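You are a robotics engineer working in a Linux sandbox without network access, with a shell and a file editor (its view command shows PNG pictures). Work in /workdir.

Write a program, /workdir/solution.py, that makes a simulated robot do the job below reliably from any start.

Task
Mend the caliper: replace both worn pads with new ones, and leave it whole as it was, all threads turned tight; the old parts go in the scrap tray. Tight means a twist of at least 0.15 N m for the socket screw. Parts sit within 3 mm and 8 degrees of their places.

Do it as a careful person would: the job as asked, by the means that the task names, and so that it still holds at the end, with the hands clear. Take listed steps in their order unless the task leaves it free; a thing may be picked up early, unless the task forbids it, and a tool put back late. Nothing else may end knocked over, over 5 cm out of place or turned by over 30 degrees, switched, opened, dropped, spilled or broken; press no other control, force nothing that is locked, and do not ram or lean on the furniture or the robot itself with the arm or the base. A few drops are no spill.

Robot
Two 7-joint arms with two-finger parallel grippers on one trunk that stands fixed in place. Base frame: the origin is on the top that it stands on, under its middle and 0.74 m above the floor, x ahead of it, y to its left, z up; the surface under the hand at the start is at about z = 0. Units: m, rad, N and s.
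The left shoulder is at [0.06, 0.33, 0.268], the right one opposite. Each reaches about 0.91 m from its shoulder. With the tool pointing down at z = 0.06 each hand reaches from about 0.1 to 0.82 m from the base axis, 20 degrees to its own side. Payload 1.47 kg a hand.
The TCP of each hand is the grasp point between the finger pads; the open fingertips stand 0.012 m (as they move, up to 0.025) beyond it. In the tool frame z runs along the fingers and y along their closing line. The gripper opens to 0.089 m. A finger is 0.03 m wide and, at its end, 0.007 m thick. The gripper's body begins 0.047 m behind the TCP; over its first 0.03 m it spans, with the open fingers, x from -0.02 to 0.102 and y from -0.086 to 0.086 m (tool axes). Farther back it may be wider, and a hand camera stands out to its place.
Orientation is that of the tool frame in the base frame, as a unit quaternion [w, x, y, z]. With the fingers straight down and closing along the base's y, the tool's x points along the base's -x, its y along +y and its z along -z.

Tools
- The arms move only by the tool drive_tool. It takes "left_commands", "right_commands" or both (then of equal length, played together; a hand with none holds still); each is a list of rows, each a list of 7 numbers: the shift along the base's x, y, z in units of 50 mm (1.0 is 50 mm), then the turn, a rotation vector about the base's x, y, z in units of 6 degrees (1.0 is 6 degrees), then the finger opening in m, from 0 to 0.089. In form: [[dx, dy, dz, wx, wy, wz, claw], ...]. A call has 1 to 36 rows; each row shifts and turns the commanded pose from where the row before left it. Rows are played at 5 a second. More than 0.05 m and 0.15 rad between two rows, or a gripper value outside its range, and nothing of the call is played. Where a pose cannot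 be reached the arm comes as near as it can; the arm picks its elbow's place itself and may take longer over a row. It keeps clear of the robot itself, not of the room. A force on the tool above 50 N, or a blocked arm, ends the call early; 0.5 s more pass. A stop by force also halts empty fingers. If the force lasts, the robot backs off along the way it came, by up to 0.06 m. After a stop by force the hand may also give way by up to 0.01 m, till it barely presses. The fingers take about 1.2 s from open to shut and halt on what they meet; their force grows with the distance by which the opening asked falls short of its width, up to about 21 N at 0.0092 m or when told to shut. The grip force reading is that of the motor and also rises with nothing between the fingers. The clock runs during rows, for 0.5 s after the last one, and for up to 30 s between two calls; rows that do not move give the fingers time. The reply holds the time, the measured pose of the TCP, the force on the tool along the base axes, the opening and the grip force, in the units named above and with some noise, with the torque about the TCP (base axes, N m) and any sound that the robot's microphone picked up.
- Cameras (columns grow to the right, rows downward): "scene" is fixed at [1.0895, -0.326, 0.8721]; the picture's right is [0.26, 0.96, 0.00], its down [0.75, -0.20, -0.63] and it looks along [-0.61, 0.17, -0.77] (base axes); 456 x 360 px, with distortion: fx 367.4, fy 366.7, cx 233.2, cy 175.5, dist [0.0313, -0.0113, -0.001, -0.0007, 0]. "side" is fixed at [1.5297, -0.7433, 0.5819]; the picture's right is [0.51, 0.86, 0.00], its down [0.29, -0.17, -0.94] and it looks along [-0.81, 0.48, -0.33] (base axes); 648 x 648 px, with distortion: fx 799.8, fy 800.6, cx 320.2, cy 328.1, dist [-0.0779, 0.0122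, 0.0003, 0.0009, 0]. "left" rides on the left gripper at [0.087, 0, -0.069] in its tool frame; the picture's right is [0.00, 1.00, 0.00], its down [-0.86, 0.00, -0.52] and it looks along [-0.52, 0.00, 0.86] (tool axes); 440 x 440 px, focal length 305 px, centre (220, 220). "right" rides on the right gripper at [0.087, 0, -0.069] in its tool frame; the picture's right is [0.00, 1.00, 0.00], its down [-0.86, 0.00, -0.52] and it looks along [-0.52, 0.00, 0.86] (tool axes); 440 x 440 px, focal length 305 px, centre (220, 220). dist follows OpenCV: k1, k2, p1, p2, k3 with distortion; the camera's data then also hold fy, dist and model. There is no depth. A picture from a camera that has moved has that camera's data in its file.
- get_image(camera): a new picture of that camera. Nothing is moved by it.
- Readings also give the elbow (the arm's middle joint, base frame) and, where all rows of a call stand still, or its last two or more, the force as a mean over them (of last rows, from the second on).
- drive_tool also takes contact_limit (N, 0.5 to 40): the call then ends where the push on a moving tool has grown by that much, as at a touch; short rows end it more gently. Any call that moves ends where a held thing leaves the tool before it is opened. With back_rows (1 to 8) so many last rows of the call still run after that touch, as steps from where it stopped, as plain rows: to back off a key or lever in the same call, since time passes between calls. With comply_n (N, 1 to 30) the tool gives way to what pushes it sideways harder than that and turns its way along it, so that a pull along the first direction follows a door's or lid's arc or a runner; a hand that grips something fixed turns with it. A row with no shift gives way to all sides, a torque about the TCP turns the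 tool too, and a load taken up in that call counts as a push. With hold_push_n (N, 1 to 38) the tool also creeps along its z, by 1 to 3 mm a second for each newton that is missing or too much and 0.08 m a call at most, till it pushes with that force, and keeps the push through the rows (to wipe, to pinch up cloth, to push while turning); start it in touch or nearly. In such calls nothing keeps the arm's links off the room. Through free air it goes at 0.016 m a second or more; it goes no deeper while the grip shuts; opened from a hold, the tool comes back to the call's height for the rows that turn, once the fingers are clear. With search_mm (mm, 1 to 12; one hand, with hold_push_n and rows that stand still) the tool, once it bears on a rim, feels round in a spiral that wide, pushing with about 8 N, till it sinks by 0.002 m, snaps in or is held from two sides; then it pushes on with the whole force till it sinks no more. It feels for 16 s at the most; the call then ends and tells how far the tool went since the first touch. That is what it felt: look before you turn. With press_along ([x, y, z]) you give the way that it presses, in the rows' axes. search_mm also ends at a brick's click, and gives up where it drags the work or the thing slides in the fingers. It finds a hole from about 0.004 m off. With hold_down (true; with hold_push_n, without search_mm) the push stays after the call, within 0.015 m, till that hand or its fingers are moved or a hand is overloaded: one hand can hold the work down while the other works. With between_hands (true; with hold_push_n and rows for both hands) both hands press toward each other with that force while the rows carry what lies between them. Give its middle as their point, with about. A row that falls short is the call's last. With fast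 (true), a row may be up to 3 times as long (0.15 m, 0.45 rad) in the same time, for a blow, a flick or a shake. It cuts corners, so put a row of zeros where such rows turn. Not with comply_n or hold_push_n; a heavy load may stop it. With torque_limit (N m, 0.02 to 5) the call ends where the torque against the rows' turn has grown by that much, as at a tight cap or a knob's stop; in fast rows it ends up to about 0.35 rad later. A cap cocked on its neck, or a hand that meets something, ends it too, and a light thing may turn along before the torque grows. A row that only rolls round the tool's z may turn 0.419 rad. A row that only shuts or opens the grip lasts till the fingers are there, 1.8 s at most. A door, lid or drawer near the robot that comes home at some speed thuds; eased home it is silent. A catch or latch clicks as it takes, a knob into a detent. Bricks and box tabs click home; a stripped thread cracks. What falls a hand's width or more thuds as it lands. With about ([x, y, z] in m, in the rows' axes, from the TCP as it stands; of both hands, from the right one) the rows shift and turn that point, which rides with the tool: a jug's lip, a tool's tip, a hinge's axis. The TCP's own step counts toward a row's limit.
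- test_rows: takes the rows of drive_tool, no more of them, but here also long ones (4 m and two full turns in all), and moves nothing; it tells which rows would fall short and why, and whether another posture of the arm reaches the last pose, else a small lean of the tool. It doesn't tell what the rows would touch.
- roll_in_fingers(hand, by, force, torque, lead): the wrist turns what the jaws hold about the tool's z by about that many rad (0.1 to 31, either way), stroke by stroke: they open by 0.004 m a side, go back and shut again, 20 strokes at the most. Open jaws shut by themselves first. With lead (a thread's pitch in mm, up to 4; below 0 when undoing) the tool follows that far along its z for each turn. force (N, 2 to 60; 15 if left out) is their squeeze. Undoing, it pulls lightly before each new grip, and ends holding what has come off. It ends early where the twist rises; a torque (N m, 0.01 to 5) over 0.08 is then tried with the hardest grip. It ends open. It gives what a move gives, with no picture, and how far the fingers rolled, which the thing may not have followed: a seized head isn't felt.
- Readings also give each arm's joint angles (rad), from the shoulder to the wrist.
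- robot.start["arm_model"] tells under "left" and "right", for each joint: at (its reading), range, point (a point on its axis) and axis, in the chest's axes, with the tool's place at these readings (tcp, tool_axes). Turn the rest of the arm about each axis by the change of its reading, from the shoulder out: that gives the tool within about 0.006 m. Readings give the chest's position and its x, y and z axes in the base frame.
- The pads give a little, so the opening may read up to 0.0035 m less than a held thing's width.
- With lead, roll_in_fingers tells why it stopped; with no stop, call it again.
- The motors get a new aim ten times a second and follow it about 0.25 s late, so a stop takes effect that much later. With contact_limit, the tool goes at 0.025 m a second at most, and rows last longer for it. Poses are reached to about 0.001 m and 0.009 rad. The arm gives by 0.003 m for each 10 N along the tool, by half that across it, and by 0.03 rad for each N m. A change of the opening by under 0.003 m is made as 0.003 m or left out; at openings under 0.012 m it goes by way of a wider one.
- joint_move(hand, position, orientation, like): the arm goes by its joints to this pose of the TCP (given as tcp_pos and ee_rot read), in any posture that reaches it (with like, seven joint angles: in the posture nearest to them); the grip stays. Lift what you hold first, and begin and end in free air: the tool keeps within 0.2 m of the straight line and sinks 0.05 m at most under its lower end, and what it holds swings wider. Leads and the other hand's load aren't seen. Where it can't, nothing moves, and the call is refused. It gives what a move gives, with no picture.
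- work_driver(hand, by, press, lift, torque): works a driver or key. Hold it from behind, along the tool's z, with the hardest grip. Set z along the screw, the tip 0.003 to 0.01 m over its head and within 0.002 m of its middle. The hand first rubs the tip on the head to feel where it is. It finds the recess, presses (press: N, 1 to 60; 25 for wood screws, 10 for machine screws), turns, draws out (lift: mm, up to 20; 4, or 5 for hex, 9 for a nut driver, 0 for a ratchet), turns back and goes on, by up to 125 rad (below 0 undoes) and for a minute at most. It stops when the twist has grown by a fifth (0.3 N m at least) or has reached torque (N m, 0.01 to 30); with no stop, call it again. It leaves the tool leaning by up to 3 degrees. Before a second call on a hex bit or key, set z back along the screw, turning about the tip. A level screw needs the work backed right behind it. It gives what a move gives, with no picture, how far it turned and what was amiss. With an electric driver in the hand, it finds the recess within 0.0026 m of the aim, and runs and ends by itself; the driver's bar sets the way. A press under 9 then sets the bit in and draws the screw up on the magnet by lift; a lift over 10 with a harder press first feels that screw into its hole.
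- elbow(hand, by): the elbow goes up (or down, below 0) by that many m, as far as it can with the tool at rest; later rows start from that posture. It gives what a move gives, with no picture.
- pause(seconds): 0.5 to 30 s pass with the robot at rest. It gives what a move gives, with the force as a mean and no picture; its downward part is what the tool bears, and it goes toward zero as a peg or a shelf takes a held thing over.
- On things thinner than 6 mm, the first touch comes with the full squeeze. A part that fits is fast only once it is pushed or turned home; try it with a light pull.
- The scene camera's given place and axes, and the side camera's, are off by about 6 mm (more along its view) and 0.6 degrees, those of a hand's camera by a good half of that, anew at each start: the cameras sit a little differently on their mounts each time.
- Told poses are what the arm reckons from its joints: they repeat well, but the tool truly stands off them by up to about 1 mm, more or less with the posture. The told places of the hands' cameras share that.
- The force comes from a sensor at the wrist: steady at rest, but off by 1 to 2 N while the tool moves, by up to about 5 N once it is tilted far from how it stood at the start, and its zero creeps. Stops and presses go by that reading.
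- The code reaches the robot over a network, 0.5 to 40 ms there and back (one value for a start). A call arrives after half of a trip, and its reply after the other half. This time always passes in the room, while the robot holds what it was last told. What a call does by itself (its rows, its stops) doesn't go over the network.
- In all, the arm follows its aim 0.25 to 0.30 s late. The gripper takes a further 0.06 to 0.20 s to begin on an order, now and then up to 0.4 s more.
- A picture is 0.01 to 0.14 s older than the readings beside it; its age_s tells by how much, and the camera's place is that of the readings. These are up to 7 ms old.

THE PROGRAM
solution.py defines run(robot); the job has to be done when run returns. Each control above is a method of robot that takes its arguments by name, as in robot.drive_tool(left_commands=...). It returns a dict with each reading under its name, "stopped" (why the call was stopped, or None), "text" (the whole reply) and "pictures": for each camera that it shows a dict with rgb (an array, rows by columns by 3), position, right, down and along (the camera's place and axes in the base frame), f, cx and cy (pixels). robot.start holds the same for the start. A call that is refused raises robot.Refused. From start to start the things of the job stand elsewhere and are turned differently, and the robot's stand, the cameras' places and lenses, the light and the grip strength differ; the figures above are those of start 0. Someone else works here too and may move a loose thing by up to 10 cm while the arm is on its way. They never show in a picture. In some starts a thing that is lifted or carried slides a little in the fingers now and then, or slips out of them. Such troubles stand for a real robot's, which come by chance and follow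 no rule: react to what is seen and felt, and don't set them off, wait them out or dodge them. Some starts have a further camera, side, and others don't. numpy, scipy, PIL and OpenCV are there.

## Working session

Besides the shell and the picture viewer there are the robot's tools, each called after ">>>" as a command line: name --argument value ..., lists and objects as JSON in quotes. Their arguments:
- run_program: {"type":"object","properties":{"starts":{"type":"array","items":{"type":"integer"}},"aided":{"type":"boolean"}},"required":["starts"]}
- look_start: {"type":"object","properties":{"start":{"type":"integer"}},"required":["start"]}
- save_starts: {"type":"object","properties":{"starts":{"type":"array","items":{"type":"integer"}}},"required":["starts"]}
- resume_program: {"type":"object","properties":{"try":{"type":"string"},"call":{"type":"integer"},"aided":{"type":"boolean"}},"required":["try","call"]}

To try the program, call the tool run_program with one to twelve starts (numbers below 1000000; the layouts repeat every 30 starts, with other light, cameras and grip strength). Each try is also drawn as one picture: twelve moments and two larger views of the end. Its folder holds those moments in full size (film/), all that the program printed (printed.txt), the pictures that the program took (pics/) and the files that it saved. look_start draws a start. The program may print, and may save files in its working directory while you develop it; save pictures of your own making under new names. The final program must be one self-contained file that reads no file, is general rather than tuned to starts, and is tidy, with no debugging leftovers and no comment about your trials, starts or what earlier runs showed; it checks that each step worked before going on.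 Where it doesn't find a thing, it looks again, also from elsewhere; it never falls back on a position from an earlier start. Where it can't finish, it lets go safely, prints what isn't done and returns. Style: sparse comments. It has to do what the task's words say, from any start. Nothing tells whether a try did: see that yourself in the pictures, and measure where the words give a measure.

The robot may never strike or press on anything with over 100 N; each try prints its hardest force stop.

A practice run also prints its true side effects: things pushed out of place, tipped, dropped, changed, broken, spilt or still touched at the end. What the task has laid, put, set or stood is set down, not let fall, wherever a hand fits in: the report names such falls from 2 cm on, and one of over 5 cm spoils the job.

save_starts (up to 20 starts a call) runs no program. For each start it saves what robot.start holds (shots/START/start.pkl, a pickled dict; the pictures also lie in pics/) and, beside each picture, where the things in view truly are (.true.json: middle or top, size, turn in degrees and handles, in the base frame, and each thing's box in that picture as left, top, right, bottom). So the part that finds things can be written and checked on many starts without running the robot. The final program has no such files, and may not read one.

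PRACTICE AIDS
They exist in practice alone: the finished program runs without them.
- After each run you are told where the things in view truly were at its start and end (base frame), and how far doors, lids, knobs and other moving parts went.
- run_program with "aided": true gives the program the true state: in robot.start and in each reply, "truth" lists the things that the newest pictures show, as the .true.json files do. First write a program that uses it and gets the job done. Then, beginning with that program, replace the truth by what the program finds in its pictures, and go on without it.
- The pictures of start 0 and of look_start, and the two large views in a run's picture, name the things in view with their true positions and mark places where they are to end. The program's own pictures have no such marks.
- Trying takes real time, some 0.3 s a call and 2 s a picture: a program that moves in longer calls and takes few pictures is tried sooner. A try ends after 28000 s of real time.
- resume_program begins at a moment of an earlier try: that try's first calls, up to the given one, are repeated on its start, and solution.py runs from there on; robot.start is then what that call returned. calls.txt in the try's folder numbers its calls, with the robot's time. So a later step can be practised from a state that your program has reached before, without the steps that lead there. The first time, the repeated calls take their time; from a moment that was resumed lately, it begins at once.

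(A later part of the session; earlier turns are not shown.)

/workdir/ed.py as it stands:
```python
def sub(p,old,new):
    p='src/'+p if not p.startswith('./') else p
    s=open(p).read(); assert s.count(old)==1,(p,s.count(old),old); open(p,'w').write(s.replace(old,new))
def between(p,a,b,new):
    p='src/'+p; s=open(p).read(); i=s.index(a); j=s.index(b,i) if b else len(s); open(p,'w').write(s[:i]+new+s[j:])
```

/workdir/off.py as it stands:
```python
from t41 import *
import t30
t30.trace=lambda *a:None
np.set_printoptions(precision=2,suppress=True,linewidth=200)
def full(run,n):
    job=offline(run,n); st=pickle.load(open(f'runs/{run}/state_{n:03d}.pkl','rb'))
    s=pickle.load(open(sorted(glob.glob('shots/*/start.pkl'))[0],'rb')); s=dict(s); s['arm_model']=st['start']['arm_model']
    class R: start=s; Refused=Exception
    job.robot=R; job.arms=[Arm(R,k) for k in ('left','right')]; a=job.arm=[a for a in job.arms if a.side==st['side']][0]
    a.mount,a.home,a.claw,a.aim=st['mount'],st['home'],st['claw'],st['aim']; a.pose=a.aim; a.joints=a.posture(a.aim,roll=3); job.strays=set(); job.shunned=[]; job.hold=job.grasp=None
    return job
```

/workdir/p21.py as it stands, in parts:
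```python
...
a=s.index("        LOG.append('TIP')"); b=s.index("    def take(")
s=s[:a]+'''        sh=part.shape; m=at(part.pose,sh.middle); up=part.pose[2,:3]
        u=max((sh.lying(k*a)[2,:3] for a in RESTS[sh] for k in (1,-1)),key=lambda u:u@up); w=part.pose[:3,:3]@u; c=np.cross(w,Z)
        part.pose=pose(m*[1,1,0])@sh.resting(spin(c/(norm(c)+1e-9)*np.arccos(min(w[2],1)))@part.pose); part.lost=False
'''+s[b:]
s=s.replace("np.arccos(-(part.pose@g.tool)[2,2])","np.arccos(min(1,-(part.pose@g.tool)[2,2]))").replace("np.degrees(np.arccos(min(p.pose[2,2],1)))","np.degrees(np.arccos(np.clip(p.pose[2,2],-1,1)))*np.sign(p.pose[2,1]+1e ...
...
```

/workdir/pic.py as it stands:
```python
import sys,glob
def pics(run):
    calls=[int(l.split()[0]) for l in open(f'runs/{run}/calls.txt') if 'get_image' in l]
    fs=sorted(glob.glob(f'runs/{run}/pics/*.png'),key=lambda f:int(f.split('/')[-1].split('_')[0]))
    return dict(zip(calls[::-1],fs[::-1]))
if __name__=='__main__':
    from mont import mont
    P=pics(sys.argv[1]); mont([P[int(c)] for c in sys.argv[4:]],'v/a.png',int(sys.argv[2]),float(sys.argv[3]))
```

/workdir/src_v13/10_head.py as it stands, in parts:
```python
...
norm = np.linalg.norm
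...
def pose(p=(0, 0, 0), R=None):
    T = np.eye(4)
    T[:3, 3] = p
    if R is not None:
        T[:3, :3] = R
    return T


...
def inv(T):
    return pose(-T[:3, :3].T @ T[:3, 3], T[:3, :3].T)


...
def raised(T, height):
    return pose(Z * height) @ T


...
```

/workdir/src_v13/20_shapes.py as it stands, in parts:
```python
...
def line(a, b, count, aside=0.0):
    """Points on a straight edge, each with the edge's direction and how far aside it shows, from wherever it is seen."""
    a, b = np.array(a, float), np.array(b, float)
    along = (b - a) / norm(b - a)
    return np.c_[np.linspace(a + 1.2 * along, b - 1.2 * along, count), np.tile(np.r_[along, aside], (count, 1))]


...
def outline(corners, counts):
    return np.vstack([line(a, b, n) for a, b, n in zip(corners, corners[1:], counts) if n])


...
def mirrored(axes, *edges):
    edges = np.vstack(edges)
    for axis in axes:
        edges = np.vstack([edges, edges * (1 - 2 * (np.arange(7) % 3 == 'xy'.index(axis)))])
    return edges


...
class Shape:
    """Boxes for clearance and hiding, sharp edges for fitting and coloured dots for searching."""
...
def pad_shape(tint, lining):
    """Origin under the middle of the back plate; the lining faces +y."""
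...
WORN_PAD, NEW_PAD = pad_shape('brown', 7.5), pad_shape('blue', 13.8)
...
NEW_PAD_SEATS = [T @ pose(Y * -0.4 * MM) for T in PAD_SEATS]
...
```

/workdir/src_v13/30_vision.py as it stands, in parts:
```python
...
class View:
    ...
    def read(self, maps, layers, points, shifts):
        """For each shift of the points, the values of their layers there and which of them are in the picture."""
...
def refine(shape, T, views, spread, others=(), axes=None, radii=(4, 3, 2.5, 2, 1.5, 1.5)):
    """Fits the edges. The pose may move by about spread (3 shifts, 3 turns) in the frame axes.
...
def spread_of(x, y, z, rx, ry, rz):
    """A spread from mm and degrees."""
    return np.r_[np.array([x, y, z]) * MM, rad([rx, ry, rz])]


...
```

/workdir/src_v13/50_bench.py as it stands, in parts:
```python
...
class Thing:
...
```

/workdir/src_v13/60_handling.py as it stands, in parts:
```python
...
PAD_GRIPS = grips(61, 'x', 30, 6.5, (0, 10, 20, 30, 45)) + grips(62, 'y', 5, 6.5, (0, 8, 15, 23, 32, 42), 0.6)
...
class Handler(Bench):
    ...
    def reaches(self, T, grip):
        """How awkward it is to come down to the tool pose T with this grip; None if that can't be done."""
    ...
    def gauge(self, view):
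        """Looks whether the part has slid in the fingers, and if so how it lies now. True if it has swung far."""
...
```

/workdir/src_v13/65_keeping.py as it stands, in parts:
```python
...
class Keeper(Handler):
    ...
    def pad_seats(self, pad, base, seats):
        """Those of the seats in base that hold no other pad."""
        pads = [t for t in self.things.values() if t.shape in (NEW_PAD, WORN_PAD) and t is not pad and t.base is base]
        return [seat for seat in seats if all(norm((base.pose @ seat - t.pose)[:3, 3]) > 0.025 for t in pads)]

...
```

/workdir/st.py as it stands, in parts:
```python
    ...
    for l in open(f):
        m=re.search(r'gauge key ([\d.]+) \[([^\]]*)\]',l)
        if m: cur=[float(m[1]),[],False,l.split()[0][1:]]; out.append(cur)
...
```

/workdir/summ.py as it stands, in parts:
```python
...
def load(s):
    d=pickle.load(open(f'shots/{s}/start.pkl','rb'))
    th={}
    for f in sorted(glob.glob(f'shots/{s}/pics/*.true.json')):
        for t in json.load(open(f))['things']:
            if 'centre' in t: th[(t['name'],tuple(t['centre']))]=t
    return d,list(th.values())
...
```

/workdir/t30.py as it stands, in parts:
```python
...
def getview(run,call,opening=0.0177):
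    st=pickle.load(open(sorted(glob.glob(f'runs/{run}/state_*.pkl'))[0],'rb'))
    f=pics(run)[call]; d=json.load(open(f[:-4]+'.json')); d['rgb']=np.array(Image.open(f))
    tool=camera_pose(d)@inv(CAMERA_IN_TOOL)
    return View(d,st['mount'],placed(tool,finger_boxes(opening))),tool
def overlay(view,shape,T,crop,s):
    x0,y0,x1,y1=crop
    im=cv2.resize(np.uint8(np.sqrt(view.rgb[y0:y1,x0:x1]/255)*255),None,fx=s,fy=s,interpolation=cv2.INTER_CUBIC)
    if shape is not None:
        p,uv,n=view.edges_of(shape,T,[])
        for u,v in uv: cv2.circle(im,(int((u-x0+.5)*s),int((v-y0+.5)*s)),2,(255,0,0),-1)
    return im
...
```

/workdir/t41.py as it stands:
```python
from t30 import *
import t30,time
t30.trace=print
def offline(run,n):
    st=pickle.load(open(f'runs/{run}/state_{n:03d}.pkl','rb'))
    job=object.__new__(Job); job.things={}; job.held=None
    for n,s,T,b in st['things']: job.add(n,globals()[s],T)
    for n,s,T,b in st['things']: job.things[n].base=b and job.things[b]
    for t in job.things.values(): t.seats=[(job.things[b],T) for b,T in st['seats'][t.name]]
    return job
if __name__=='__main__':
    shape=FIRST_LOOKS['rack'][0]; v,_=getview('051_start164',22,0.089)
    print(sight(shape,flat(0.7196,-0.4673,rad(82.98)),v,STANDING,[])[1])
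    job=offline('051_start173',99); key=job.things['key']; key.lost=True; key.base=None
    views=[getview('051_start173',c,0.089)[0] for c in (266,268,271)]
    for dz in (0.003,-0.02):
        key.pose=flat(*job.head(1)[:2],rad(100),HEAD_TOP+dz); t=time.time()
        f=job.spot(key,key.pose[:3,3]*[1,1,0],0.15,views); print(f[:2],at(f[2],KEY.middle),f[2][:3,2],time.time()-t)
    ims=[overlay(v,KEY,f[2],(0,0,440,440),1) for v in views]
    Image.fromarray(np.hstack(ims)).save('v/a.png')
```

```bash
cd /workdir && python3 pic.py 076_start246 3 1 254 263 289 343 414 528; grep -h 'take new pad' runs/07[0156]*/log.txt | awk '{print $7}' | sort | uniq -c; grep 'take new pad . 0.005' runs/0[67]*/log.txt | cut -c1-120
```

```text
      8 0.005
     93 0.03
runs/061_start188/log.txt:[236 468s] take new pad 1 0.005 [-0.26  0.   -0.97] [ 0.5831 -0.1244  0.0385]
runs/061_start188/log.txt:[258 500s] take new pad 2 0.005 [-0.14  0.   -0.99] [ 0.5486 -0.159   0.0386]
runs/061_start194/log.txt:[365 741s] take new pad 2 0.005 [ 0.  0. -1.] [ 0.6746 -0.199   0.0385]
runs/065_start209/log.txt:[531 1106s] take new pad 2 0.005 [ 0.  0. -1.] [ 0.6753 -0.1996  0.0385]
runs/070_start218/log.txt:[233 441s] take new pad 1 0.005 [-0.26  0.   -0.97] [ 0.5826 -0.1236  0.0386]
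runs/070_start218/log.txt:[256 474s] take new pad 2 0.005 [-0.14  0.   -0.99] [ 0.5479 -0.1588  0.0382]
runs/075_start254/log.txt:[460 959s] take new pad 2 0.005 [ 0.  0. -1.] [ 0.6756 -0.2011  0.0385]
runs/075_start284/log.txt:[524 1120s] take new pad 2 0.005 [ 0.  0. -1.] [ 0.6748 -0.1999  0.0379]
runs/076_start246/log.txt:[249 456s] take new pad 2 0.005 [ 0.  0. -1.] [ 0.5484 -0.16    0.038 ]
runs/076_start248/log.txt:[237 458s] take new pad 1 0.005 [-0.26  0.   -0.97] [ 0.5828 -0.1248  0.0384]
runs/076_start248/log.txt:[255 488s] take new pad 2 0.005 [-0.14  0.   -0.99] [ 0.5483 -0.1597  0.038 ]
runs/076_start254/log.txt:[465 931s] take new pad 2 0.005 [ 0.  0. -1.] [ 0.676  -0.2012  0.039 ]
```

View /workdir/v/a.png

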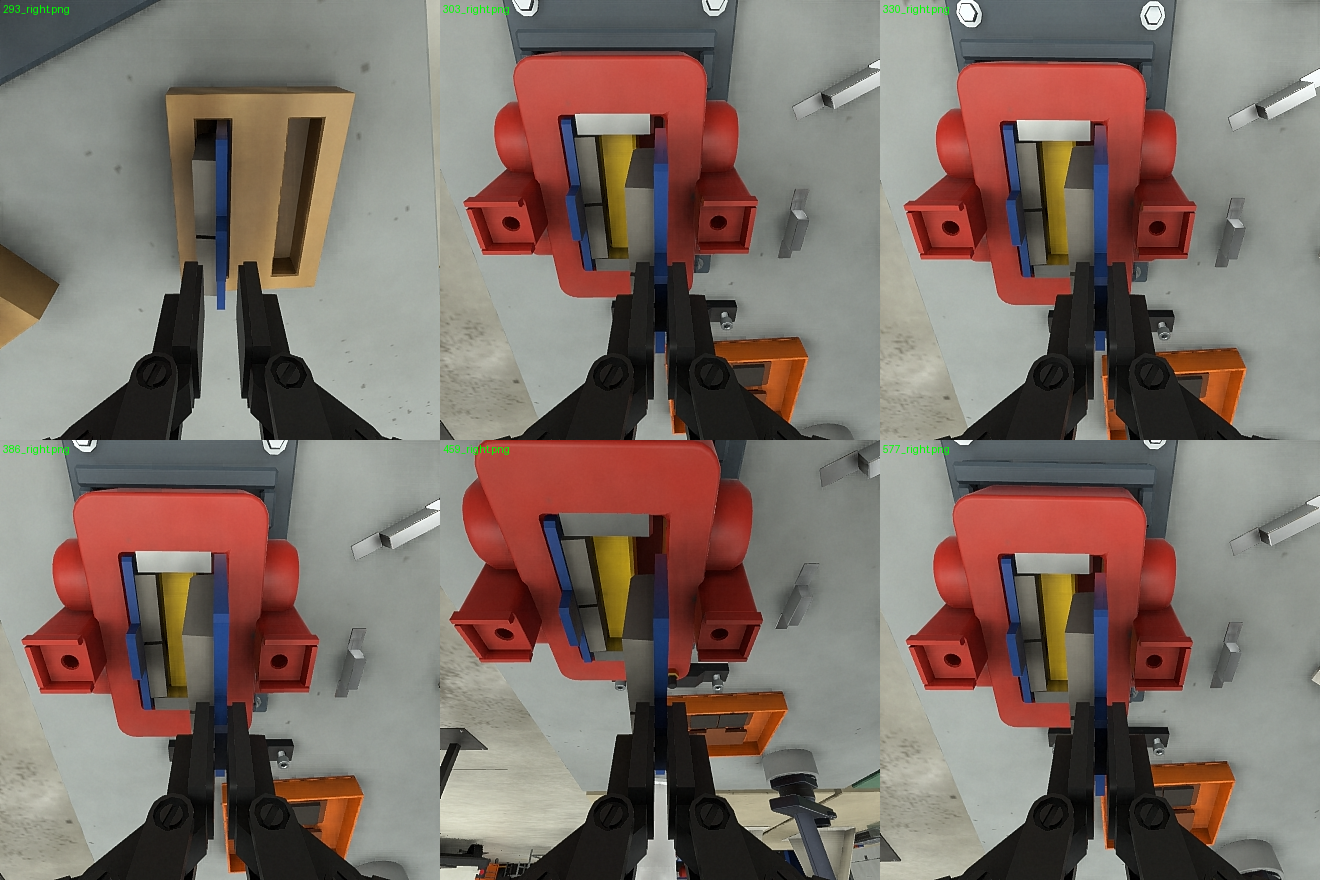

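```bash
cd /workdir && cat > t52.py <<'E'
import glob,re
for f in sorted(glob.glob('runs/0[67]*/log.txt')):
    L=open(f).read().split('\n'); cur=None
    for l in L:
        if ' take ' in l and '=====' not in l or 'STATE' in l:
            if cur and (cur[1].split()[6]=='0.005' or len(cur[2])>1): print(f[5:18],cur[1][:60],cur[2][:14],cur[3][:3])
            cur=[f,l,[],[]] if 'take new pad' in l else None
        elif cur and 'lowered' in l: cur[2].append(float(l.split()[6]))
        elif cur and 'gauge new' in l: cur[3].append(re.sub(' +',' ',l.split('pad')[1][2:]))
E
python3 t52.py | cut -c1-330
cat > t53.py <<'E'
from off import *
import glob
for run,n,name in (('076_start246',249,'new pad 2'),('076_start248',237,'new pad 1'),('076_start248',255,'new pad 2'),('076_start254',465,'new pad 2'),('070_start218',233,'new pad 1'),('070_start218',256,'new pad 2'),('075_start284',524,'new pad 2')):
    job=full(run,n); p=job.things[name]; c=job.things['caliper']; start=p.pose
    rows=[]
    for g in PAD_GRIPS:
        p.pose=start; a=job.reaches(start@g.tool,g)
        if a is None: continue
        for s in job.pad_seats(p,c,NEW_PAD_SEATS):
            p.pose=c.pose@s; b=job.reaches(p.pose@g.tool,g)
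            if b is not None: rows.append((round(g.cost+a+b,2),g.width,round(g.cost,2),round(a,2),round(b,2)))
    print(run,name,[tuple(map(float,r)) for r in sorted(rows)[:2]],'| wide',[tuple(map(float,r)) for r in sorted(rows) if r[1]>0.01][:2])
E
python3 t53.py
```

```text
061_start188/ [236 468s] take new pad 1 0.005 [-0.26  0.   -0.97] [ 0.5831 [-0.0012] [' 0.7467 [-0.8 0.7 -0.5 15. 8.7 -4.2] 0.0048']
061_start188/ [258 500s] take new pad 2 0.005 [-0.14  0.   -0.99] [ 0.5486 [-0.0032] [' 0.7821 [-0. 0.3 -1.5 5.4 0. 4.7] 0.0048']
061_start194/ [365 741s] take new pad 2 0.005 [ 0.  0. -1.] [ 0.6746 -0.19 [-0.0003] [' 0.85 [ 0.7 -0.2 -0.5 0.2 -9.6 1.4] 0.0049']
065_start209/ [531 1106s] take new pad 2 0.005 [ 0.  0. -1.] [ 0.6753 -0.1 [-0.0011] [' 0.8101 [ 1.2 0.2 0.5 -4.2 -13.6 2.8] 0.0048']
070_start212/ [352 657s] take new pad 1 0.03 [ 0.  0. -1.] [0.3001 0.4069  [0.0408, -0.0006] [' 0.7895 [ 0.6 -0.3 0.5 -2.5 -9.4 -0.9] 0.0301', ' 0.7917 [-0.2 0. 0.4 0.1 5.9 1.1] 0.0301']
070_start217/ [327 615s] take new pad 2 0.03 [ 0.  0. -1.] [0.4772 0.2291  [0.0063, 0.009, -0.001] [' 0.7297 [-1.1 0.2 -0.5 2.5 0.9 -0.7] 0.03', ' 0.7273 [ 0.4 0. -0.4 0.2 -19.6 1.6] 0.03', ' 0.7182 [ 1.4 -0.1 -0.9 -1.8 -34.3 2. ] 0.03']
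070_start218/ [233 441s] take new pad 1 0.005 [-0.26  0.   -0.97] [ 0.5826 [-0.0013] [' 0.7808 [-1.4 0.8 0.1 16. 17.7 -3. ] 0.0048']
070_start218/ [256 474s] take new pad 2 0.005 [-0.14  0.   -0.99] [ 0.5479 [0.0399, 0.0118, 0.0048, 0.0417, 0.0093, 0.0078, 0.0051, 0.0417, 0.0029] [' 0.8052 [ 2.5 -0.4 -3.7 -2.3 -0.9 5.2] 0.0048', ' 0.8551 [ -2. -0.5 -0.8 -11.7 57.6 -5. ] 0.0048', ' 0.8462 [ -0.6 -0.9 -0.2 -10.6 6.3 -3.4] 0.0048']
075_start234/ [416 787s] take new pad 1 0.03 [ 0.  0. -1.] [0.2659 0.4419  [0.0407, -0.0009] [' 0.7196 [ 0.1 -0.6 0.2 -3.7 -8.9 -3.4] 0.0301', ' 0.7383 [ 0.4 -0.5 0.3 -4.4 -12.4 -1.7] 0.0301']
075_start254/ [460 959s] take new pad 2 0.005 [ 0.  0. -1.] [ 0.6756 -0.20 [0.0371, 0.0371, 0.0382, 0.0364, 0.0368, 0.0375, 0.0378, 0.0357, 0.0375, 0.0405, -0.0042] [' 0.8043 [ -1.9 0.4 -10.7 8.3 58.5 4.2] 0.0048', ' 0.7692 [ 0.5 0.1 -0.5 0.4 -6.8 0.5] 0.0048', ' 0.8065 [ 0.4 0.3 -0.8 1.3 -6.2 -2.7] 0.0048']
075_start284/ [524 1120s] take new pad 2 0.005 [ 0.  0. -1.] [ 0.6748 -0.1 [0.0402, -0.0033] [' 0.8025 [ 2.9 0.4 -3.5 7.8 6. 5.1] 0.0048', ' 0.7778 [ 0.4 -0.3 -0. -4.1 -5. 3.2] 0.0048']
076_start246/ [249 456s] take new pad 2 0.005 [ 0.  0. -1.] [ 0.5484 -0.16 [0.0428, 0.0427, 0.043, 0.0419, 0.0429, 0.0425, 0.0422, 0.0409, 0.0421, 0.0419, 0.0402, 0.0401, 0.0405, 0.0409] [' 0.8765 [ 2.6 -0.3 -0.1 -8.1 -42.8 -10.6] 0.0048', ' 0.8642 [-0.2 -0.5 -0.1 -2.8 4.4 0.7] 0.0048', ' 0.8148 [-0. 0.2 -0.3 1.3 1.9 -2.4] 0.004
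076_start248/ [237 458s] take new pad 1 0.005 [-0.26  0.   -0.97] [ 0.5828 [-0.0012] [' 0.8356 [ 0.7 0.2 1.1 0.8 -7. -2.7] 0.0048']
076_start248/ [255 488s] take new pad 2 0.005 [-0.14  0.   -0.99] [ 0.5483 [-0.001] [' 0.8182 [-0. -0.5 -0.1 -4.8 1.3 4.5] 0.0048']
076_start254/ [465 931s] take new pad 2 0.005 [ 0.  0. -1.] [ 0.676  -0.20 [-0.003] [' 0.7529 [ 0.7 0.5 -2.4 7.8 -9.7 4.8] 0.0048']
076_start246 new pad 2 [(0.85, 0.005, 0.6, 0.18, 0.06), (0.88, 0.005, 0.6, 0.08, 0.2)] | wide [(1.45, 0.03, 0.59, 0.64, 0.22), (2.29, 0.03, 1.07, 0.76, 0.46)]
076_start248 new pad 1 [(1.11, 0.005, 1.0, 0.0, 0.11), (1.26, 0.005, 1.0, 0.0, 0.25)] | wide []
076_start248 new pad 2 [(1.2, 0.005, 0.78, 0.19, 0.23), (1.25, 0.005, 1.0, 0.0, 0.25)] | wide []
076_start254 new pad 2 [(0.8, 0.005, 0.6, 0.11, 0.09), (0.9, 0.005, 0.6, 0.14, 0.16)] | wide []
070_start218 new pad 1 [(1.11, 0.005, 1.0, 0.0, 0.11), (1.25, 0.005, 1.0, 0.0, 0.25)] | wide []
070_start218 new pad 2 [(1.2, 0.005, 0.78, 0.19, 0.23), (1.25, 0.005, 1.0, 0.0, 0.25)] | wide []
075_start284 new pad 2 [(0.8, 0.005, 0.6, 0.11, 0.09), (0.9, 0.005, 0.6, 0.14, 0.16)] | wide []
```

```bash
cd /workdir && cat src/30_vision.py; cat t41.py | head -30; cat t49.py | head -40
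```

```text
# ---------------------------------------------------------------- pictures

def camera_pose(picture):
    u, _, vt = np.linalg.svd(np.c_[picture['right'], picture['down'], picture['along']])
    return pose(picture['position'], u @ vt)


class View:
    """One picture with its camera's pose and the boxes of the hand that may hide things in it."""

    def __init__(self, picture, mount=np.eye(4), blinds=()):
        self.rgb = np.asarray(picture['rgb'])[..., :3]
        self.told = camera_pose(picture)
        self.camera = self.told @ mount
        self.focal = float(picture['f']), float(picture.get('fy', picture['f']))
        self.centre = float(picture['cx']) - 0.5, float(picture['cy']) - 0.5
        self.dist = [float(k) for k in picture.get('dist', (0, 0))[:2]]
        self.size = np.array(self.rgb.shape[1::-1])
        self.blinds = list(blinds)
        self.tone = cv2.GaussianBlur(np.sqrt(self.rgb.astype(np.float32) / 255 + 0.02), (0, 0), 0.7)

    def pixels(self, x, y, z):
        """Columns and rows of points given in the camera's frame."""
        z = np.maximum(z, 1e-3)
        x, y = np.clip(x / z, -1.5, 1.5), np.clip(y / z, -1.5, 1.5)
        if any(self.dist):
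            r2 = x * x + y * y
            bulge = 1 + r2 * (self.dist[0] + self.dist[1] * r2)
            x, y = x * bulge, y * bulge
        return x * self.focal[0] + self.centre[0], y * self.focal[1] + self.centre[1]

    def project(self, points, camera=None):
        return np.transpose(self.pixels(*at(inv(self.camera if camera is None else camera), points).T))

    def inside(self, uv, rim=3):
        return ((uv > rim) & (uv < self.size - 1 - rim)).all(-1)

    def read(self, maps, layers, points, shifts):
        """For each shift of the points, the values of their layers there and which of them are in the picture."""
        to_camera, (width, height) = inv(self.camera), self.size.tolist()
        u, v = self.pixels(*(np.float32(at(to_camera, points).T[:, None])
                             + np.float32(to_camera[:3, :3] @ shifts.T)[..., None]))
        inside = (u > 1) & (u < width - 2) & (v > 1) & (v < height - 2)
        cells = ((v + 0.5).astype(np.int32) + np.int32(layers * height)) * width + (u + 0.5).astype(np.int32)
        return maps.take(cells, mode='clip'), inside

    @cached_property
    def tint_maps(self):
        """For each tint, how well each pixel suits it, from 0 to 255."""
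        rgb = cv2.GaussianBlur(self.rgb.astype(np.float32), (0, 0), 0.8) + 2
        plain = (rgb.max(2) < 1.35 * rgb.min(2)) & (rgb.mean(2) > 60)
        rgb = rgb / np.median(rgb[plain] if plain.any() else rgb.reshape(-1, 3), axis=0)
        hue, *rest = cv2.split(cv2.cvtColor(rgb.astype(np.float32), cv2.COLOR_RGB2HSV))
        planes = [(hue + 60) % 360 - 60] + rest
        return np.array([np.uint8(255 * np.prod([np.clip(np.minimum(plane - lo, hi - plane) / blur + 0.5, 0, 1)
                                                 for plane, (lo, hi), blur in zip(planes, bounds, (6, 0.1, 0.15))], 0))
                         for bounds in TINTS.values()])

    @cached_property
    def edge_maps(self):
        """For eight directions, the distance in eighths of a pixel to an edge that runs across it."""
        gx, gy = (cv2.Sobel(self.tone, -1, *d, scale=1 / 8) for d in ((1, 0), (0, 1)))
        xx, xy, yy = (gx * gx).sum(2), (gx * gy).sum(2), (gy * gy).sum(2)
        strength, angle = np.sqrt(xx + yy), 0.5 * np.arctan2(2 * xy, xx - yy)
        v, u = np.indices(strength.shape, np.float32)
        sides = [cv2.remap(strength, u + s * np.cos(angle), v + s * np.sin(angle), cv2.INTER_LINEAR) for s in (-1, 1)]
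        crest = (strength >= np.maximum(*sides)) & (strength > 0.014)
        edges = [crest & (np.abs(np.cos(angle - k * np.pi / 8)) > np.cos(0.3)) for k in range(8)]
        return np.array([np.uint8(np.minimum(cv2.distanceTransform(np.uint8(~edge), cv2.DIST_L2, 3), 31) * 8 + 0.5)
                         for edge in edges])

    def without(self, boxes):
        """This view with all clues wiped out where the boxes show."""
        mask, view = np.zeros(self.rgb.shape[:2], np.uint8), copy.copy(self)
        for B, half in boxes:
            cv2.fillConvexPoly(mask, cv2.convexHull(np.int32(self.project(at(B, CORNERS * half)))), 255)
        view.tint_maps, view.edge_maps = self.tint_maps & ~mask, self.edge_maps | mask
        return view

    def edges_of(self, shape, T, others):
        """The shape's edge points that show, with their pixels and the normals there."""
        points, ways = at(T, shape.edges[:, :3]), shape.edges[:, 3:6] @ T[:3, :3].T
        sides = np.cross(ways, points - self.camera[:3, 3])
        points = points + sides * shape.edges[:, 6:] / (norm(sides, axis=1, keepdims=True) + 1e-9)
        shows = ~hidden(self.camera[:3, 3], points, placed(T, shape.boxes) + others + self.blinds)
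        uv = self.project(points[shows])
        along = self.project(points[shows] + ways[shows] * MM) - uv
        normals = along[:, ::-1] * [-1, 1] / (norm(along, axis=1, keepdims=True) + 1e-9)
        return points[shows], uv, normals

    def edge_offsets(self, uv, normals, radius):
        """How far along each normal the likeliest edge lies, and a weight for it."""
        steps = np.arange(-radius - 1, radius + 1.01, 0.25)
        probe = (uv[:, None] + normals[:, None] * steps[:, None]).astype(np.float32)
        tone = cv2.remap(self.tone, probe[..., 0], probe[..., 1], cv2.INTER_CUBIC)
        rise, steps = norm(tone[:, 4:] - tone[:, :-4], axis=2), steps[3:-3]
        before, mid, after = rise[:, :-2], rise[:, 1:-1], rise[:, 2:]
        merit = (mid >= before) * (mid > after) * np.minimum(mid, 0.12) * np.exp(-0.85 * (steps / radius) ** 2)
        best = np.arange(len(uv)), merit.argmax(1)
        fine = 0.125 * (before - after)[best] / np.minimum((before - 2 * mid + after)[best], -1e-9)
        found = (merit[best] > 0) & (mid[best] > 0.015) & self.inside(uv)
        return steps[best[1]] + np.clip(fine, -0.25, 0.25), found * np.minimum(mid[best] / 0.06, 1)


def grid(a, b, span, step):
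    """Shifts on a square lattice in the plane of the directions a and b."""
    ticks = np.arange(-round(span / step), round(span / step) + 1) * step
    return (ticks[:, None, None] * a + ticks[:, None] * b).reshape(-1, 3)


def thinned(count, most):
    return np.linspace(0, count - 1, min(count, most)).astype(int)


def scan(shape, poses, shifts, views, others=(), blur=2 * MM, colours=True):
    """The best of the poses, each tried with each shift, by edges and colours; with its score from 0 to 1."""
    best, middle, colours = (-1, poses[0]), poses[0][:3, 3], colours and len(shape.dots) > 0
    views = [view for view in views if view.inside(view.project(middle), -250)]
    for T in poses:
        total, count = np.zeros((2, 2, len(shifts)))
        for view in views:
            points, _, normals = view.edges_of(shape, T, list(others))
            layers = np.round(np.arctan2(normals[:, 1], normals[:, 0]) / (np.pi / 8)).astype(int) % 8
            reach = np.clip(blur * view.focal[0] / norm(middle - view.camera[:3, 3]), 1, 8)
            clues = [(view.edge_maps, layers, points, np.exp(-0.5 * (np.arange(256) / 8 / reach) ** 2))]
            if colours:
                dots = at(T, shape.dots)
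                shows = ~hidden(view.camera[:3, 3], dots, placed(T, shape.boxes) + list(others) + view.blinds)
                clues.append((view.tint_maps, shape.tints[shows], dots[shows], np.arange(256) / 255))
            for k, (maps, layers, points, worth) in enumerate(clues):
                some = thinned(len(points), 120)
                values, inside = view.read(maps, layers[some], points[some], shifts)
                total[k] += (np.float32(worth).take(values) * inside).sum(1)
                count[k] += inside.sum(1)
        scores = (total / (count + 12))[:1 + colours].mean(0)
        if scores.max() > best[0]:
            best = scores.max(), pose(T[:3, 3] + shifts[scores.argmax()], T[:3, :3])
    return best


def refine(shape, T, views, spread, others=(), axes=None, radii=(4, 3, 2.5, 2, 1.5, 1.5)):
    """Fits the edges. The pose may move by about spread (3 shifts, 3 turns) in the frame axes.

    Gives the pose and the share of the edge points that lie on an edge."""
    axes = flat(*T[:2, 3], yaw_of(T), T[2, 3]) if axes is None else axes
    start, twist, share = T, np.zeros(6), 0.0
    for radius in radii:
        A, b, hits = [np.diag(1 / np.asarray(spread))], [-twist / spread], []
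        for view in views:
            points, uv, normals = view.edges_of(shape, T, list(others))
            if not view.inside(uv).any():
                continue
            offsets, weights = view.edge_offsets(uv, normals, radius)
            hits += list(((np.abs(offsets) < 0.9) & (weights > 0.3))[view.inside(uv)])
            ways = [np.tile(w, (len(uv), 1)) for w in axes[:3, :3].T]
            ways += [np.cross(w, points - axes[:3, 3]) for w in ways]
            slopes = np.array([((view.project(points + w * 1e-5) - uv) * normals).sum(1) / 1e-5 for w in ways]).T
            weights = np.sqrt(weights / (1 + (offsets / (0.35 * radius)) ** 2)) / 0.7
            A.append(slopes * weights[:, None])
            b.append(offsets * weights)
        twist = twist + np.linalg.lstsq(np.vstack(A), np.concatenate(b), rcond=None)[0]
        T = axes @ nudged(np.eye(4), twist) @ inv(axes) @ start
        share = sum(hits) / (len(hits) + 5)
    return T, share


def spread_of(x, y, z, rx, ry, rz):
    """A spread from mm and degrees."""
    return np.r_[np.array([x, y, z]) * MM, rad([rx, ry, rz])]


STANDING = spread_of(5, 5, 0.4, 0.15, 0.15, 4)


def yawed(T, angles):
    return [nudged(T, np.r_[0, 0, 0, 0, 0, a]) for a in rad(angles)]


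def search(shape, poses, views, span, others=()):
    """Finds a thing that stands on the bench within span of one of the poses."""
    _, T = scan(shape, poses, grid(X, Y, span, 6 * MM), views, others, 4 * MM)
    return scan(shape, yawed(T, np.arange(-8, 9, 2)), grid(X, Y, 7.5 * MM, 1.5 * MM), views, others, 1.2 * MM)


def sight(shape, T, view, spread, others):
    """Fits a shape near the pose T. Gives the pose and the share of its edges that match."""
    fit = partial(refine, shape, views=[view], spread=spread, others=others, radii=(3, 2.5, 2, 1.5, 1.5))
    poses = yawed(T, np.degrees(spread[5]) * np.array([0, -1, -0.5, 0.5, 1]))
    shifts = grid(X, Y, 2 * spread[0], spread[0] / 3)
    found = [fit(scan(shape, poses, shifts, [view], others, spread[0] / 3, colours)[1]) for colours in (True, False)]
    kept, moved = fit(T), max(found, key=lambda pair: pair[1])
    return moved if moved[1] > kept[1] + 0.05 else kept


def climb(shape, T, views, others):
    """Fits a shape that may lie any way, from a rough pose. Gives the pose and the share of its edges that match."""
    cube = np.array(list(itertools.product(range(-2, 3), repeat=3)))
    for step in np.array([4, 4, 3, 3, 2, 2, 1.5, 1]) * MM:
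        middle = pose(at(T, shape.middle))
        turns = [middle @ spin(way * step * 55) @ inv(middle) @ T for way in np.vstack([0 * X, X, Y, Z, -X, -Y, -Z])]
        _, T = scan(shape, turns, cube * step, views, others, step * 0.8)
    return refine(shape, T, views, spread_of(2, 2, 2, 3, 3, 3), others, pose(at(T, shape.middle)))


def likely_spots(views, tint, height, width, centre, radius):
    """The places on the bench, within radius of centre, where most of a colour shows at that height."""
    x, y = np.meshgrid(*(np.arange(-radius, radius, 0.01) + c for c in centre[:2]))
    total, seen = np.zeros(x.shape), np.full(x.shape, 0.5)
    for view in views:
        values, inside = view.read(view.tint_maps, TINT[tint], np.c_[x.flat, y.flat, 0 * x.ravel()], Z[None] * height)
        total, seen = total + (values * inside).reshape(x.shape), seen + inside.reshape(x.shape)
    heat, spots = cv2.GaussianBlur(total / seen, (0, 0), width / 0.03), []
    heat[np.hypot(x - centre[0], y - centre[1]) > radius] = -1
    for _ in range(5):
        k = heat.argmax()
        spots.append((x.flat[k], y.flat[k]))
        heat[np.hypot(x - x.flat[k], y - y.flat[k]) < max(0.6 * width, 0.05)] = -1
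    return spots


def mount_from(shape, T, views):
    """The hand camera's true pose against its told one, and the pose of the shape, from several views."""
    points = shape.edges[::4, :3]
    targets = []
    for view in views:
        _, own = search(shape, yawed(T, (-10, 0, 10)), [view], 24 * MM)
        own, share = refine(shape, own, [view], spread_of(4, 4, 6, 1, 1, 2), axes=own @ pose(Z * 0.1),
                            radii=(5, 4, 3, 3, 2, 2, 1.5, 1.5))
        if share > 0.5:
            targets.append((view, view.project(at(own, points))))
    if len(targets) < 3:
        return None
    spread = np.r_[spread_of(4, 4, 5, 0.6, 0.6, 0.6), spread_of(30, 30, 0.3, 0.05, 0.05, 20)]

    def misses(x):
        mount, stand = nudged(np.eye(4), (x * spread)[:6]), nudged(T, (x * spread)[6:])
        return np.concatenate([x] + [0.2 * (view.project(at(stand, points), view.told @ mount) - uv).ravel()
                                     for view, uv in targets])

    x = least_squares(misses, np.zeros(12), loss='soft_l1').x
    if np.sqrt(np.mean(misses(x)[12:] ** 2)) / 0.2 > 1.2:
        return None
    return nudged(np.eye(4), (x * spread)[:6]), nudged(T, (x * spread)[6:])
from t30 import *
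import t30,time
t30.trace=print
def offline(run,n):
    st=pickle.load(open(f'runs/{run}/state_{n:03d}.pkl','rb'))
    job=object.__new__(Job); job.things={}; job.held=None
    for n,s,T,b in st['things']: job.add(n,globals()[s],T)
    for n,s,T,b in st['things']: job.things[n].base=b and job.things[b]
    for t in job.things.values(): t.seats=[(job.things[b],T) for b,T in st['seats'][t.name]]
    return job
if __name__=='__main__':
    shape=FIRST_LOOKS['rack'][0]; v,_=getview('051_start164',22,0.089)
    print(sight(shape,flat(0.7196,-0.4673,rad(82.98)),v,STANDING,[])[1])
    job=offline('051_start173',99); key=job.things['key']; key.lost=True; key.base=None
    views=[getview('051_start173',c,0.089)[0] for c in (266,268,271)]
    for dz in (0.003,-0.02):
        key.pose=flat(*job.head(1)[:2],rad(100),HEAD_TOP+dz); t=time.time()
        f=job.spot(key,key.pose[:3,3]*[1,1,0],0.15,views); print(f[:2],at(f[2],KEY.middle),f[2][:3,2],time.time()-t)
    ims=[overlay(v,KEY,f[2],(0,0,440,440),1) for v in views]
    Image.fromarray(np.hstack(ims)).save('v/a.png')
from t41 import *
np.set_printoptions(precision=1,suppress=True,linewidth=200)
for run,call,lean in (('071_start224',34,-0.34),('071_start224',173,-0.34),('071_start224',175,-0.34),('071_start224',192,-0.34),('065_start209',639,-0.34),('065_start209',730,-0.34),('070_start215',95,-0.34),('071_start239',235,-0.34),('071_start245',75,-0.34),('071_start245',164,-0.17)):
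    g=min(GRIPS[KEY],key=lambda g:abs(g.tool[0,2]-lean)+ (g.tool[2,0]<0))
    v,tool=getview(run,call); T=tool@inv(g.tool); across=tool[:3,1]; along=np.cross(across,Z); along/=norm(along)
    axes=pose(at(T,g.point),np.c_[along,across,np.cross(along,across)])
    slides=np.vstack([grid(along,Z,0.0075,0.75*MM)+(across*y-Z*z)*MM for y in (0,-0.6,0.6) for z in (3,18)])
    out=[]
    for swing in range(-16,13,2):
        best=(0,)
        for colours in (True,False):
            _,s=scan(KEY,[axes@spin(Y*rad(swing))@inv(axes)@T],slides,[v],blur=0.5*MM,colours=colours)
            s,b=refine(KEY,s,[v],spread_of(1.5,0.5,1.5,0.7,2,0.7),axes=axes); n=len(v.edges_of(KEY,s,[])[0])
            ch=gap_between(inv(axes)@T,inv(axes)@s)
            best=max(best,(b,round(b*(n+5)),n,np.degrees(ch[4]),ch[2]*1000))
        out.append('%.0f°/%.0f:%.2f(%d/%d)'%(best[3],best[4],best[0],best[1],best[2]))
    print(run,call,' '.join(out))
```

```bash
cd /workdir && sed -n 1,30p t30.py | cut -c1-220; cat > p44.py <<'E'
from ed import *
between('20_shapes.py',"def pad_shape","# x runs along the pads",'''def pad_shape(tint, lining):
    """Origin under the middle of the back plate; the lining faces +y."""
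    plate = outline([(0, 2.5, 68), (15, 2.5, 68), (15, 2.5, 52), (52, 2.5, 52), (52, 2.5, 0), (0, 2.5, 0)],
                    (5, 4, 10, 12, 10))
    face = outline([(1, lining, 49), (42.2, lining, 49), (42.2, lining, 3), (1, lining, 3)], (8, 6, 4))
    ends = [line((52, -2.5, z), (52, 2.5, z), 4) for z in (0, 52)]
    ends += [line((42.2, 2.5, z), (42.2, lining, z), int(lining / 2)) for z in (3, 49)]
    return Shape(
        [(-52, 52, -2.5, 2.5, 0, 52, tint), (-15, 15, -2.5, 2.5, 52, 68, tint), (-42, 42, 2.5, lining, 3, 49)],
        [mirrored('xy', plate), mirrored('x', face, *ends)], 5.0)


''')
E
cat > t54.py <<'E'
from t41 import *
import t30,re,sys
np.set_printoptions(precision=1,suppress=True,linewidth=200)
t30.trace=lambda *a:None
class A: pass
def g1(run,call,width,zax):
    v,tool=getview(run,call,width); best=None
    gs=[g for g in PAD_GRIPS if abs(g.width-width)<1e-4 and norm(g.tool[:3,2]-zax)<0.02]
    if not gs: return
    g=max(gs,key=lambda g:max(refine(NEW_PAD,raised(tool@inv(g.tool),-h),[v],spread_of(1,.5,2,.5,2,.5))[1] for h in (0,0.005,0.01)))
    job=object.__new__(Job); job.arm=A(); job.arm.pose=tool; job.arm.opening=width; job.held=Thing('p',NEW_PAD,tool); job.hold=inv(g.tool); job.grasp=g
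    out=[]; t30.trace=lambda *a:out.append(a); job.gauge(v); r=[o for o in out if o[0]=='gauge'][0]
    return r[2],r[3]*1000,v,tool@job.hold
if __name__=='__main__':
  for f in sorted(glob.glob('runs/0[67]*/log.txt')):
    L=open(f).read().split('\n'); cur=None
    for i,l in enumerate(L):
        if 'take new pad' in l: cur=l
        elif cur and 'gauge new' in l:
            w=float(cur.split()[6]); z=np.array(re.findall(r'\[([^\]]*)\]',cur)[1].split(),float); cur=None
            if w==0.005 or sys.argv[1:] and f[5:8] in sys.argv[1:]:
                try: r=g1(f.split('/')[1],int(l.split()[0][1:]),w,z)
                except KeyError: continue
                low=next((x.split()[6] for x in L[i:] if 'lowered' in x),None)
                if r: print(f[5:17],l.split()[0],w,'%.2f'%r[0],r[1],'| was',re.sub(' +',' ',l.split('pad')[1][3:-7]),low)
  for c in (263,270,279,284,289,295,302,309,314,320,329,343,414,528):
    r=g1('076_start246',c,0.005,-Z); print(c,'%.2f'%r[0],r[1])
E
python3 p44.py; python3 t54.py 076
```

```text
import sys,glob,pickle,json
src=''.join(open(f).read() for f in sorted(glob.glob('src/*.py'))); exec(src)
def trace(*a): pass
from pic import pics
from PIL import Image
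def getview(run,call,opening=0.0177):
    st=pickle.load(open(sorted(glob.glob(f'runs/{run}/state_*.pkl'))[0],'rb'))
    f=pics(run)[call]; d=json.load(open(f[:-4]+'.json')); d['rgb']=np.array(Image.open(f))
    tool=camera_pose(d)@inv(CAMERA_IN_TOOL)
    return View(d,st['mount'],placed(tool,finger_boxes(opening))),tool
def overlay(view,shape,T,crop,s):
    x0,y0,x1,y1=crop
    im=cv2.resize(np.uint8(np.sqrt(view.rgb[y0:y1,x0:x1]/255)*255),None,fx=s,fy=s,interpolation=cv2.INTER_CUBIC)
    if shape is not None:
        p,uv,n=view.edges_of(shape,T,[])
        for u,v in uv: cv2.circle(im,(int((u-x0+.5)*s),int((v-y0+.5)*s)),2,(255,0,0),-1)
    return im
if __name__=='__main__':
    ims=[]
    for run,call in (('042_start156',32),('042_start156',85),('042_start156',137),('042_start157',32)):
        try: v,tool=getview(run,call)
        except KeyError: print(list(pics(run))[-20:]); continue
        ims.append(overlay(v,KEY,tool@inv(min(GRIPS[KEY],key=lambda g:g.cost).tool),(175,200,275,430),5))
    Image.fromarray(np.hstack(ims)).save('v/a.png')
061_start188 [250 0.005 0.88 [   9.6    1.     4.5   16.2 -170.9   -6.2] | was 0.7467 [-0.8 0.7 -0.5 15. 8.7 -4.2] -0.0012
061_start188 [271 0.005 0.77 [  13.3    1.1    3.4   14.7 -209.9   -5. ] | was 0.7821 [-0. 0.3 -1.5 5.4 0. 4.7] -0.0032
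061_start194 [378 0.005 0.86 [ 3.2  0.5 -0.7  1.6 -2.1 -2.7] | was 0.85 [ 0.7 -0.2 -0.5 0.2 -9.6 1.4] -0.0003
065_start209 [544 0.005 0.83 [ 2.3  0.5 -1.4 -2.7  8.3  2.3] | was 0.8101 [ 1.2 0.2 0.5 -4.2 -13.6 2.8] -0.0011
070_start218 [250 0.005 0.75 [-1.3  0.8 -0.5 15.2 17.2 -6.4] | was 0.7808 [-1.4 0.8 0.1 16. 17.7 -3. ] -0.0013
070_start218 [269 0.005 0.83 [ 3.  -0.  -6.3 -7.3  9.1  0.1] | was 0.8052 [ 2.5 -0.4 -3.7 -2.3 -0.9 5.2] 0.0399
075_start254 [474 0.005 0.79 [ 3.4  0.7 -8.1  3.3  4.8  4.2] | was 0.8043 [ -1.9 0.4 -10.7 8.3 58.5 4.2] 0.0371
075_start284 [537 0.005 0.78 [ 4.8  0.9 -3.8  6.5  7.3  7.2] | was 0.8025 [ 2.9 0.4 -3.5 7.8 6. 5.1] 0.0402
076_start238 [270 0.03 0.83 [ 0.5 -1.  -3.9  2.3 37.1  0.1] | was 0.8105 [-1.1 -0.5 -4. 0.7 36.1 -2.6] -0.0008
076_start238 [286 0.03 0.76 [  2.4  -1.    0.8   2.5 -24.5   1. ] | was 0.7818 [ 0.6 -0.3 0.5 -2. -12.2 -1.6] -0.0006
076_start241 [272 0.03 0.79 [  2.3   0.1   0.7  -1.3 -28.6  -1.3] | was 0.7931 [ 1.2 -0.4 0.2 -1.7 -21.4 -3. 0.0004
076_start241 [290 0.03 0.72 [  1.1   0.1   0.4  -1.1 -14.8  -3.3] | was 0.7982 [ 0. -0.3 0.9 1.7 -30.7 0. 0.0004
076_start242 [244 0.03 0.69 [ 1.1 -0.7  0.9 -3.2 -4.6 -3.4] | was 0.7387 [-0.3 -0.2 0.3 -1.7 -5.9 -2. -0.0009
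076_start242 [262 0.03 0.80 [  2.4  -0.9   0.4  -4.8 -13.   -0.3] | was 0.8043 [ 0.7 -0.5 0.8 -5.2 -11.8 -1. -0.0009
076_start243 [240 0.03 0.78 [ 1.8  0.3  1.  -0.5  2.9  2.6] | was 0.7849 [ 0.2 -0.2 0.3 -1.5 1.1 1. -0.0009
076_start243 [262 0.03 0.70 [ 0.5  0.2 -0.2 -1.8 -4.9  4.4] | was 0.7748 [ 0.1 -0.3 1.8 1.9 -42.3 7. 0.001
076_start244 [253 0.03 0.76 [  2.6  -1.1   0.2   1.1 -10.7  -0.7] | was 0.7872 [ 0.5 -0.2 0.4 -0.4 -11.5 -2. -0.0006
076_start244 [271 0.03 0.74 [  1.5  -0.9   0.2  -0.3 -12.5  -4.4] | was 0.7568 [ 0.1 0.1 -0.2 2.9 -10.7 -2. 0.0003
076_start246 [242 0.03 0.74 [ 1.5  0.2 -2.1 -3.3  9.2  1.1] | was 0.7303 [ 1. -0.3 -1. -4.1 0.8 -1. 0.0007
076_start246 [263 0.005 0.83 [  2.2  -0.2  -3.7  -6.4   8.3 -13.2] | was 0.8765 [ 2.6 -0.3 -0.1 -8.1 -42.8 -10.6] 0.0428
076_start246 [554 0.03 0.77 [ 2.8 -0.  -4.9 -5.9  4.1 -4.9] | was 0.7685 [ 1.7 -0.6 -4.7 -3.6 -6.6 -4. 0.0012
076_start247 [240 0.03 0.77 [ 1.7 -0.4  1.2  1.9 -3.6  1. ] | was 0.7742 [-0.3 0.3 0.1 1.7 -2.7 3. -0.0008
076_start247 [258 0.03 0.74 [  2.2  -0.5   0.2  -2.7 -13.7  -1.6] | was 0.7615 [ 0.5 0.3 0. 2.5 -15.9 1. -0.0002
076_start248 [250 0.005 0.87 [ 2.4  0.3  1.8 -0.  -2.  -1.9] | was 0.8356 [ 0.7 0.2 1.1 0.8 -7. -2.7] -0.0012
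076_start248 [271 0.005 0.80 [  1.5   0.3   2.2   0.  -11.    1.1] | was 0.8182 [-0. -0.5 -0.1 -4.8 1.3 4.5] -0.001
076_start249 [239 0.03 0.81 [  2.3   0.3  -0.2  -0.1 -17.1   1.2] | was 0.8495 [ 1.4 0. -0.1 -3.1 -19.6 -3. -0.0008
076_start249 [260 0.03 0.72 [  1.8   0.3   1.    1.8 -14.3  -0.5] | was 0.7429 [ 1.3 -0.1 1.5 -0.4 -20.5 -0. -0.0003
076_start250 [244 0.03 0.73 [ 1.7  0.4 -0.3  3.6 -7.3  2.4] | was 0.8152 [-0.1 0.1 0.6 1.3 -0.6 -0. -0.0013
076_start250 [265 0.03 0.73 [  2.    0.6   0.8   3.5 -17.2   2.7] | was 0.7788 [ 0.9 0.2 -0. 2.2 -14.3 -0. -0.0003
076_start254 [456 0.03 0.72 [  1.7   0.4   0.4  -1.6 -11.7  -0.6] | was 0.766 [ 0.4 -0. 0.9 -0.6 -14. -0.9] -0.0012
076_start254 [481 0.005 0.80 [ 3.6  1.1 -2.9  7.3  2.6  7.8] | was 0.7529 [ 0.7 0.5 -2.4 7.8 -9.7 4.8] -0.003
076_start254 [496 0.03 0.69 [ 0.3  0.5  1.8  1.4 -6.1  4.5] | was 0.7477 [-1. -0. 2.8 -0.6 -4.4 3.1] -0.0006
076_start299 [447 0.03 0.76 [  2.8   0.7   0.   -1.2 -17.5   0.1] | was 0.7368 [ 1.2 0.6 0. 3.9 -18.4 2. -0.0002
076_start299 [464 0.03 0.83 [  1.4   0.5   0.4  -0.4 -16.8   5.4] | was 0.7931 [ 0.9 -0.3 -0.1 -3.9 -15.8 1. 0.0001
263 0.83 [  2.2  -0.2  -3.7  -6.4   8.3 -13.2]
270 0.80 [  1.2  -0.2   0.2  -9.5 -10.9  -8.7]
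279 0.85 [ 1.3  0.9 -1.3  5.1  2.4 -2. ]
284 0.88 [  0.6  -0.4  -3.8  -9.3  33.5 -13.4]
289 0.81 [ 0.1 -0.1 -0.7 -7.6 19.3 -8.9]
295 0.84 [-0.3  0.8  0.6  2.8 15.6 -0.4]
302 0.86 [ -0.5  -0.4  -2.9 -10.1  46.3 -12.5]
309 0.82 [-0.9  1.2  0.7  8.5 25.5  0.4]
314 0.82 [ -3.3  -0.4  -1.1 -12.5  87.2 -10. ]
320 0.79 [ -2.5  -0.4   1.2 -13.   60.8  -8.8]
329 0.67 [ -3.6  -0.2  -0.6  -4.3  52.5 -15.1]
343 0.78 [ -8.1  -0.4  -1.3 -12.8 166.8 -10.8]
414 0.77 [ -7.    0.7  -4.1   3.4 199.7  -1. ]
528 0.86 [  4.6  -0.4  -2.5  -9.2   0.5 -13.6]
```

```bash
cd /workdir && cat > t55.py <<'E'
from t54 import *
ims=[]
for run,call,w,z in (('076_start246',263,0.005,(0,0,-1)),('061_start194',378,0.005,(0,0,-1)),('076_start248',271,0.005,(-.14,0,-.99)),('061_start188',271,0.005,(-.14,0,-.99))):
    v,tool=getview(run,call,w)
    gs=[g for g in PAD_GRIPS if abs(g.width-w)<1e-4 and norm(g.tool[:3,2]-z)<0.02]
    g=max(gs,key=lambda g:refine(NEW_PAD,tool@inv(g.tool),[v],spread_of(1,.5,2,.5,2,.5))[1])
    ims.append(overlay(v,NEW_PAD,tool@inv(g.tool),(175,100,265,400),4))
Image.fromarray(np.hstack(ims)).save('v/a.png')
E
python3 t55.py; python3 - <<'E'
import json,glob
for f in glob.glob('/workdir/shots/*/pics/*scene*.true.json')[:1]:
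    for t in json.load(open(f)) if isinstance(json.load(open(f)),list) else json.load(open(f))['things']:
        if 'pad' in t['name']: print(t)
E
```

```text
{'name': 'new brake pad', 'centre': [0.747, -0.333, 0.04], 'size': [0.104, 0.016, 0.068], 'yaw': 145.0, 'tilt': 4, 'foot_top_z': [0.005, 0.074], 'box': [202, 243, 218, 274]}
{'name': 'pad spring', 'centre': [0.583, -0.124, 0.099], 'size': [0.08, 0.013, 0.018], 'yaw': 135.0, 'tilt': 1, 'foot_top_z': [0.09, 0.108], 'box': [250, 199, 260, 209]}
{'name': 'new brake pad', 'centre': [0.719, -0.373, 0.04], 'size': [0.104, 0.016, 0.068], 'yaw': 145.0, 'tilt': 4, 'foot_top_z': [0.005, 0.074], 'box': [188, 240, 204, 270]}
{'name': 'pad spring', 'centre': [0.549, -0.158, 0.099], 'size': [0.08, 0.013, 0.018], 'yaw': 135.0, 'tilt': 1, 'foot_top_z': [0.09, 0.108], 'box': [237, 195, 247, 204]}
{'name': 'worn pad', 'centre': [0.582, -0.125, 0.072], 'size': [0.104, 0.01, 0.068], 'yaw': 135.0, 'tilt': 1, 'foot_top_z': [0.038, 0.106]}
{'name': 'worn pad', 'centre': [0.55, -0.157, 0.072], 'size': [0.104, 0.01, 0.068], 'yaw': -45.0, 'tilt': 1, 'foot_top_z': [0.038, 0.106], 'box': [237, 196, 251, 208]}
```

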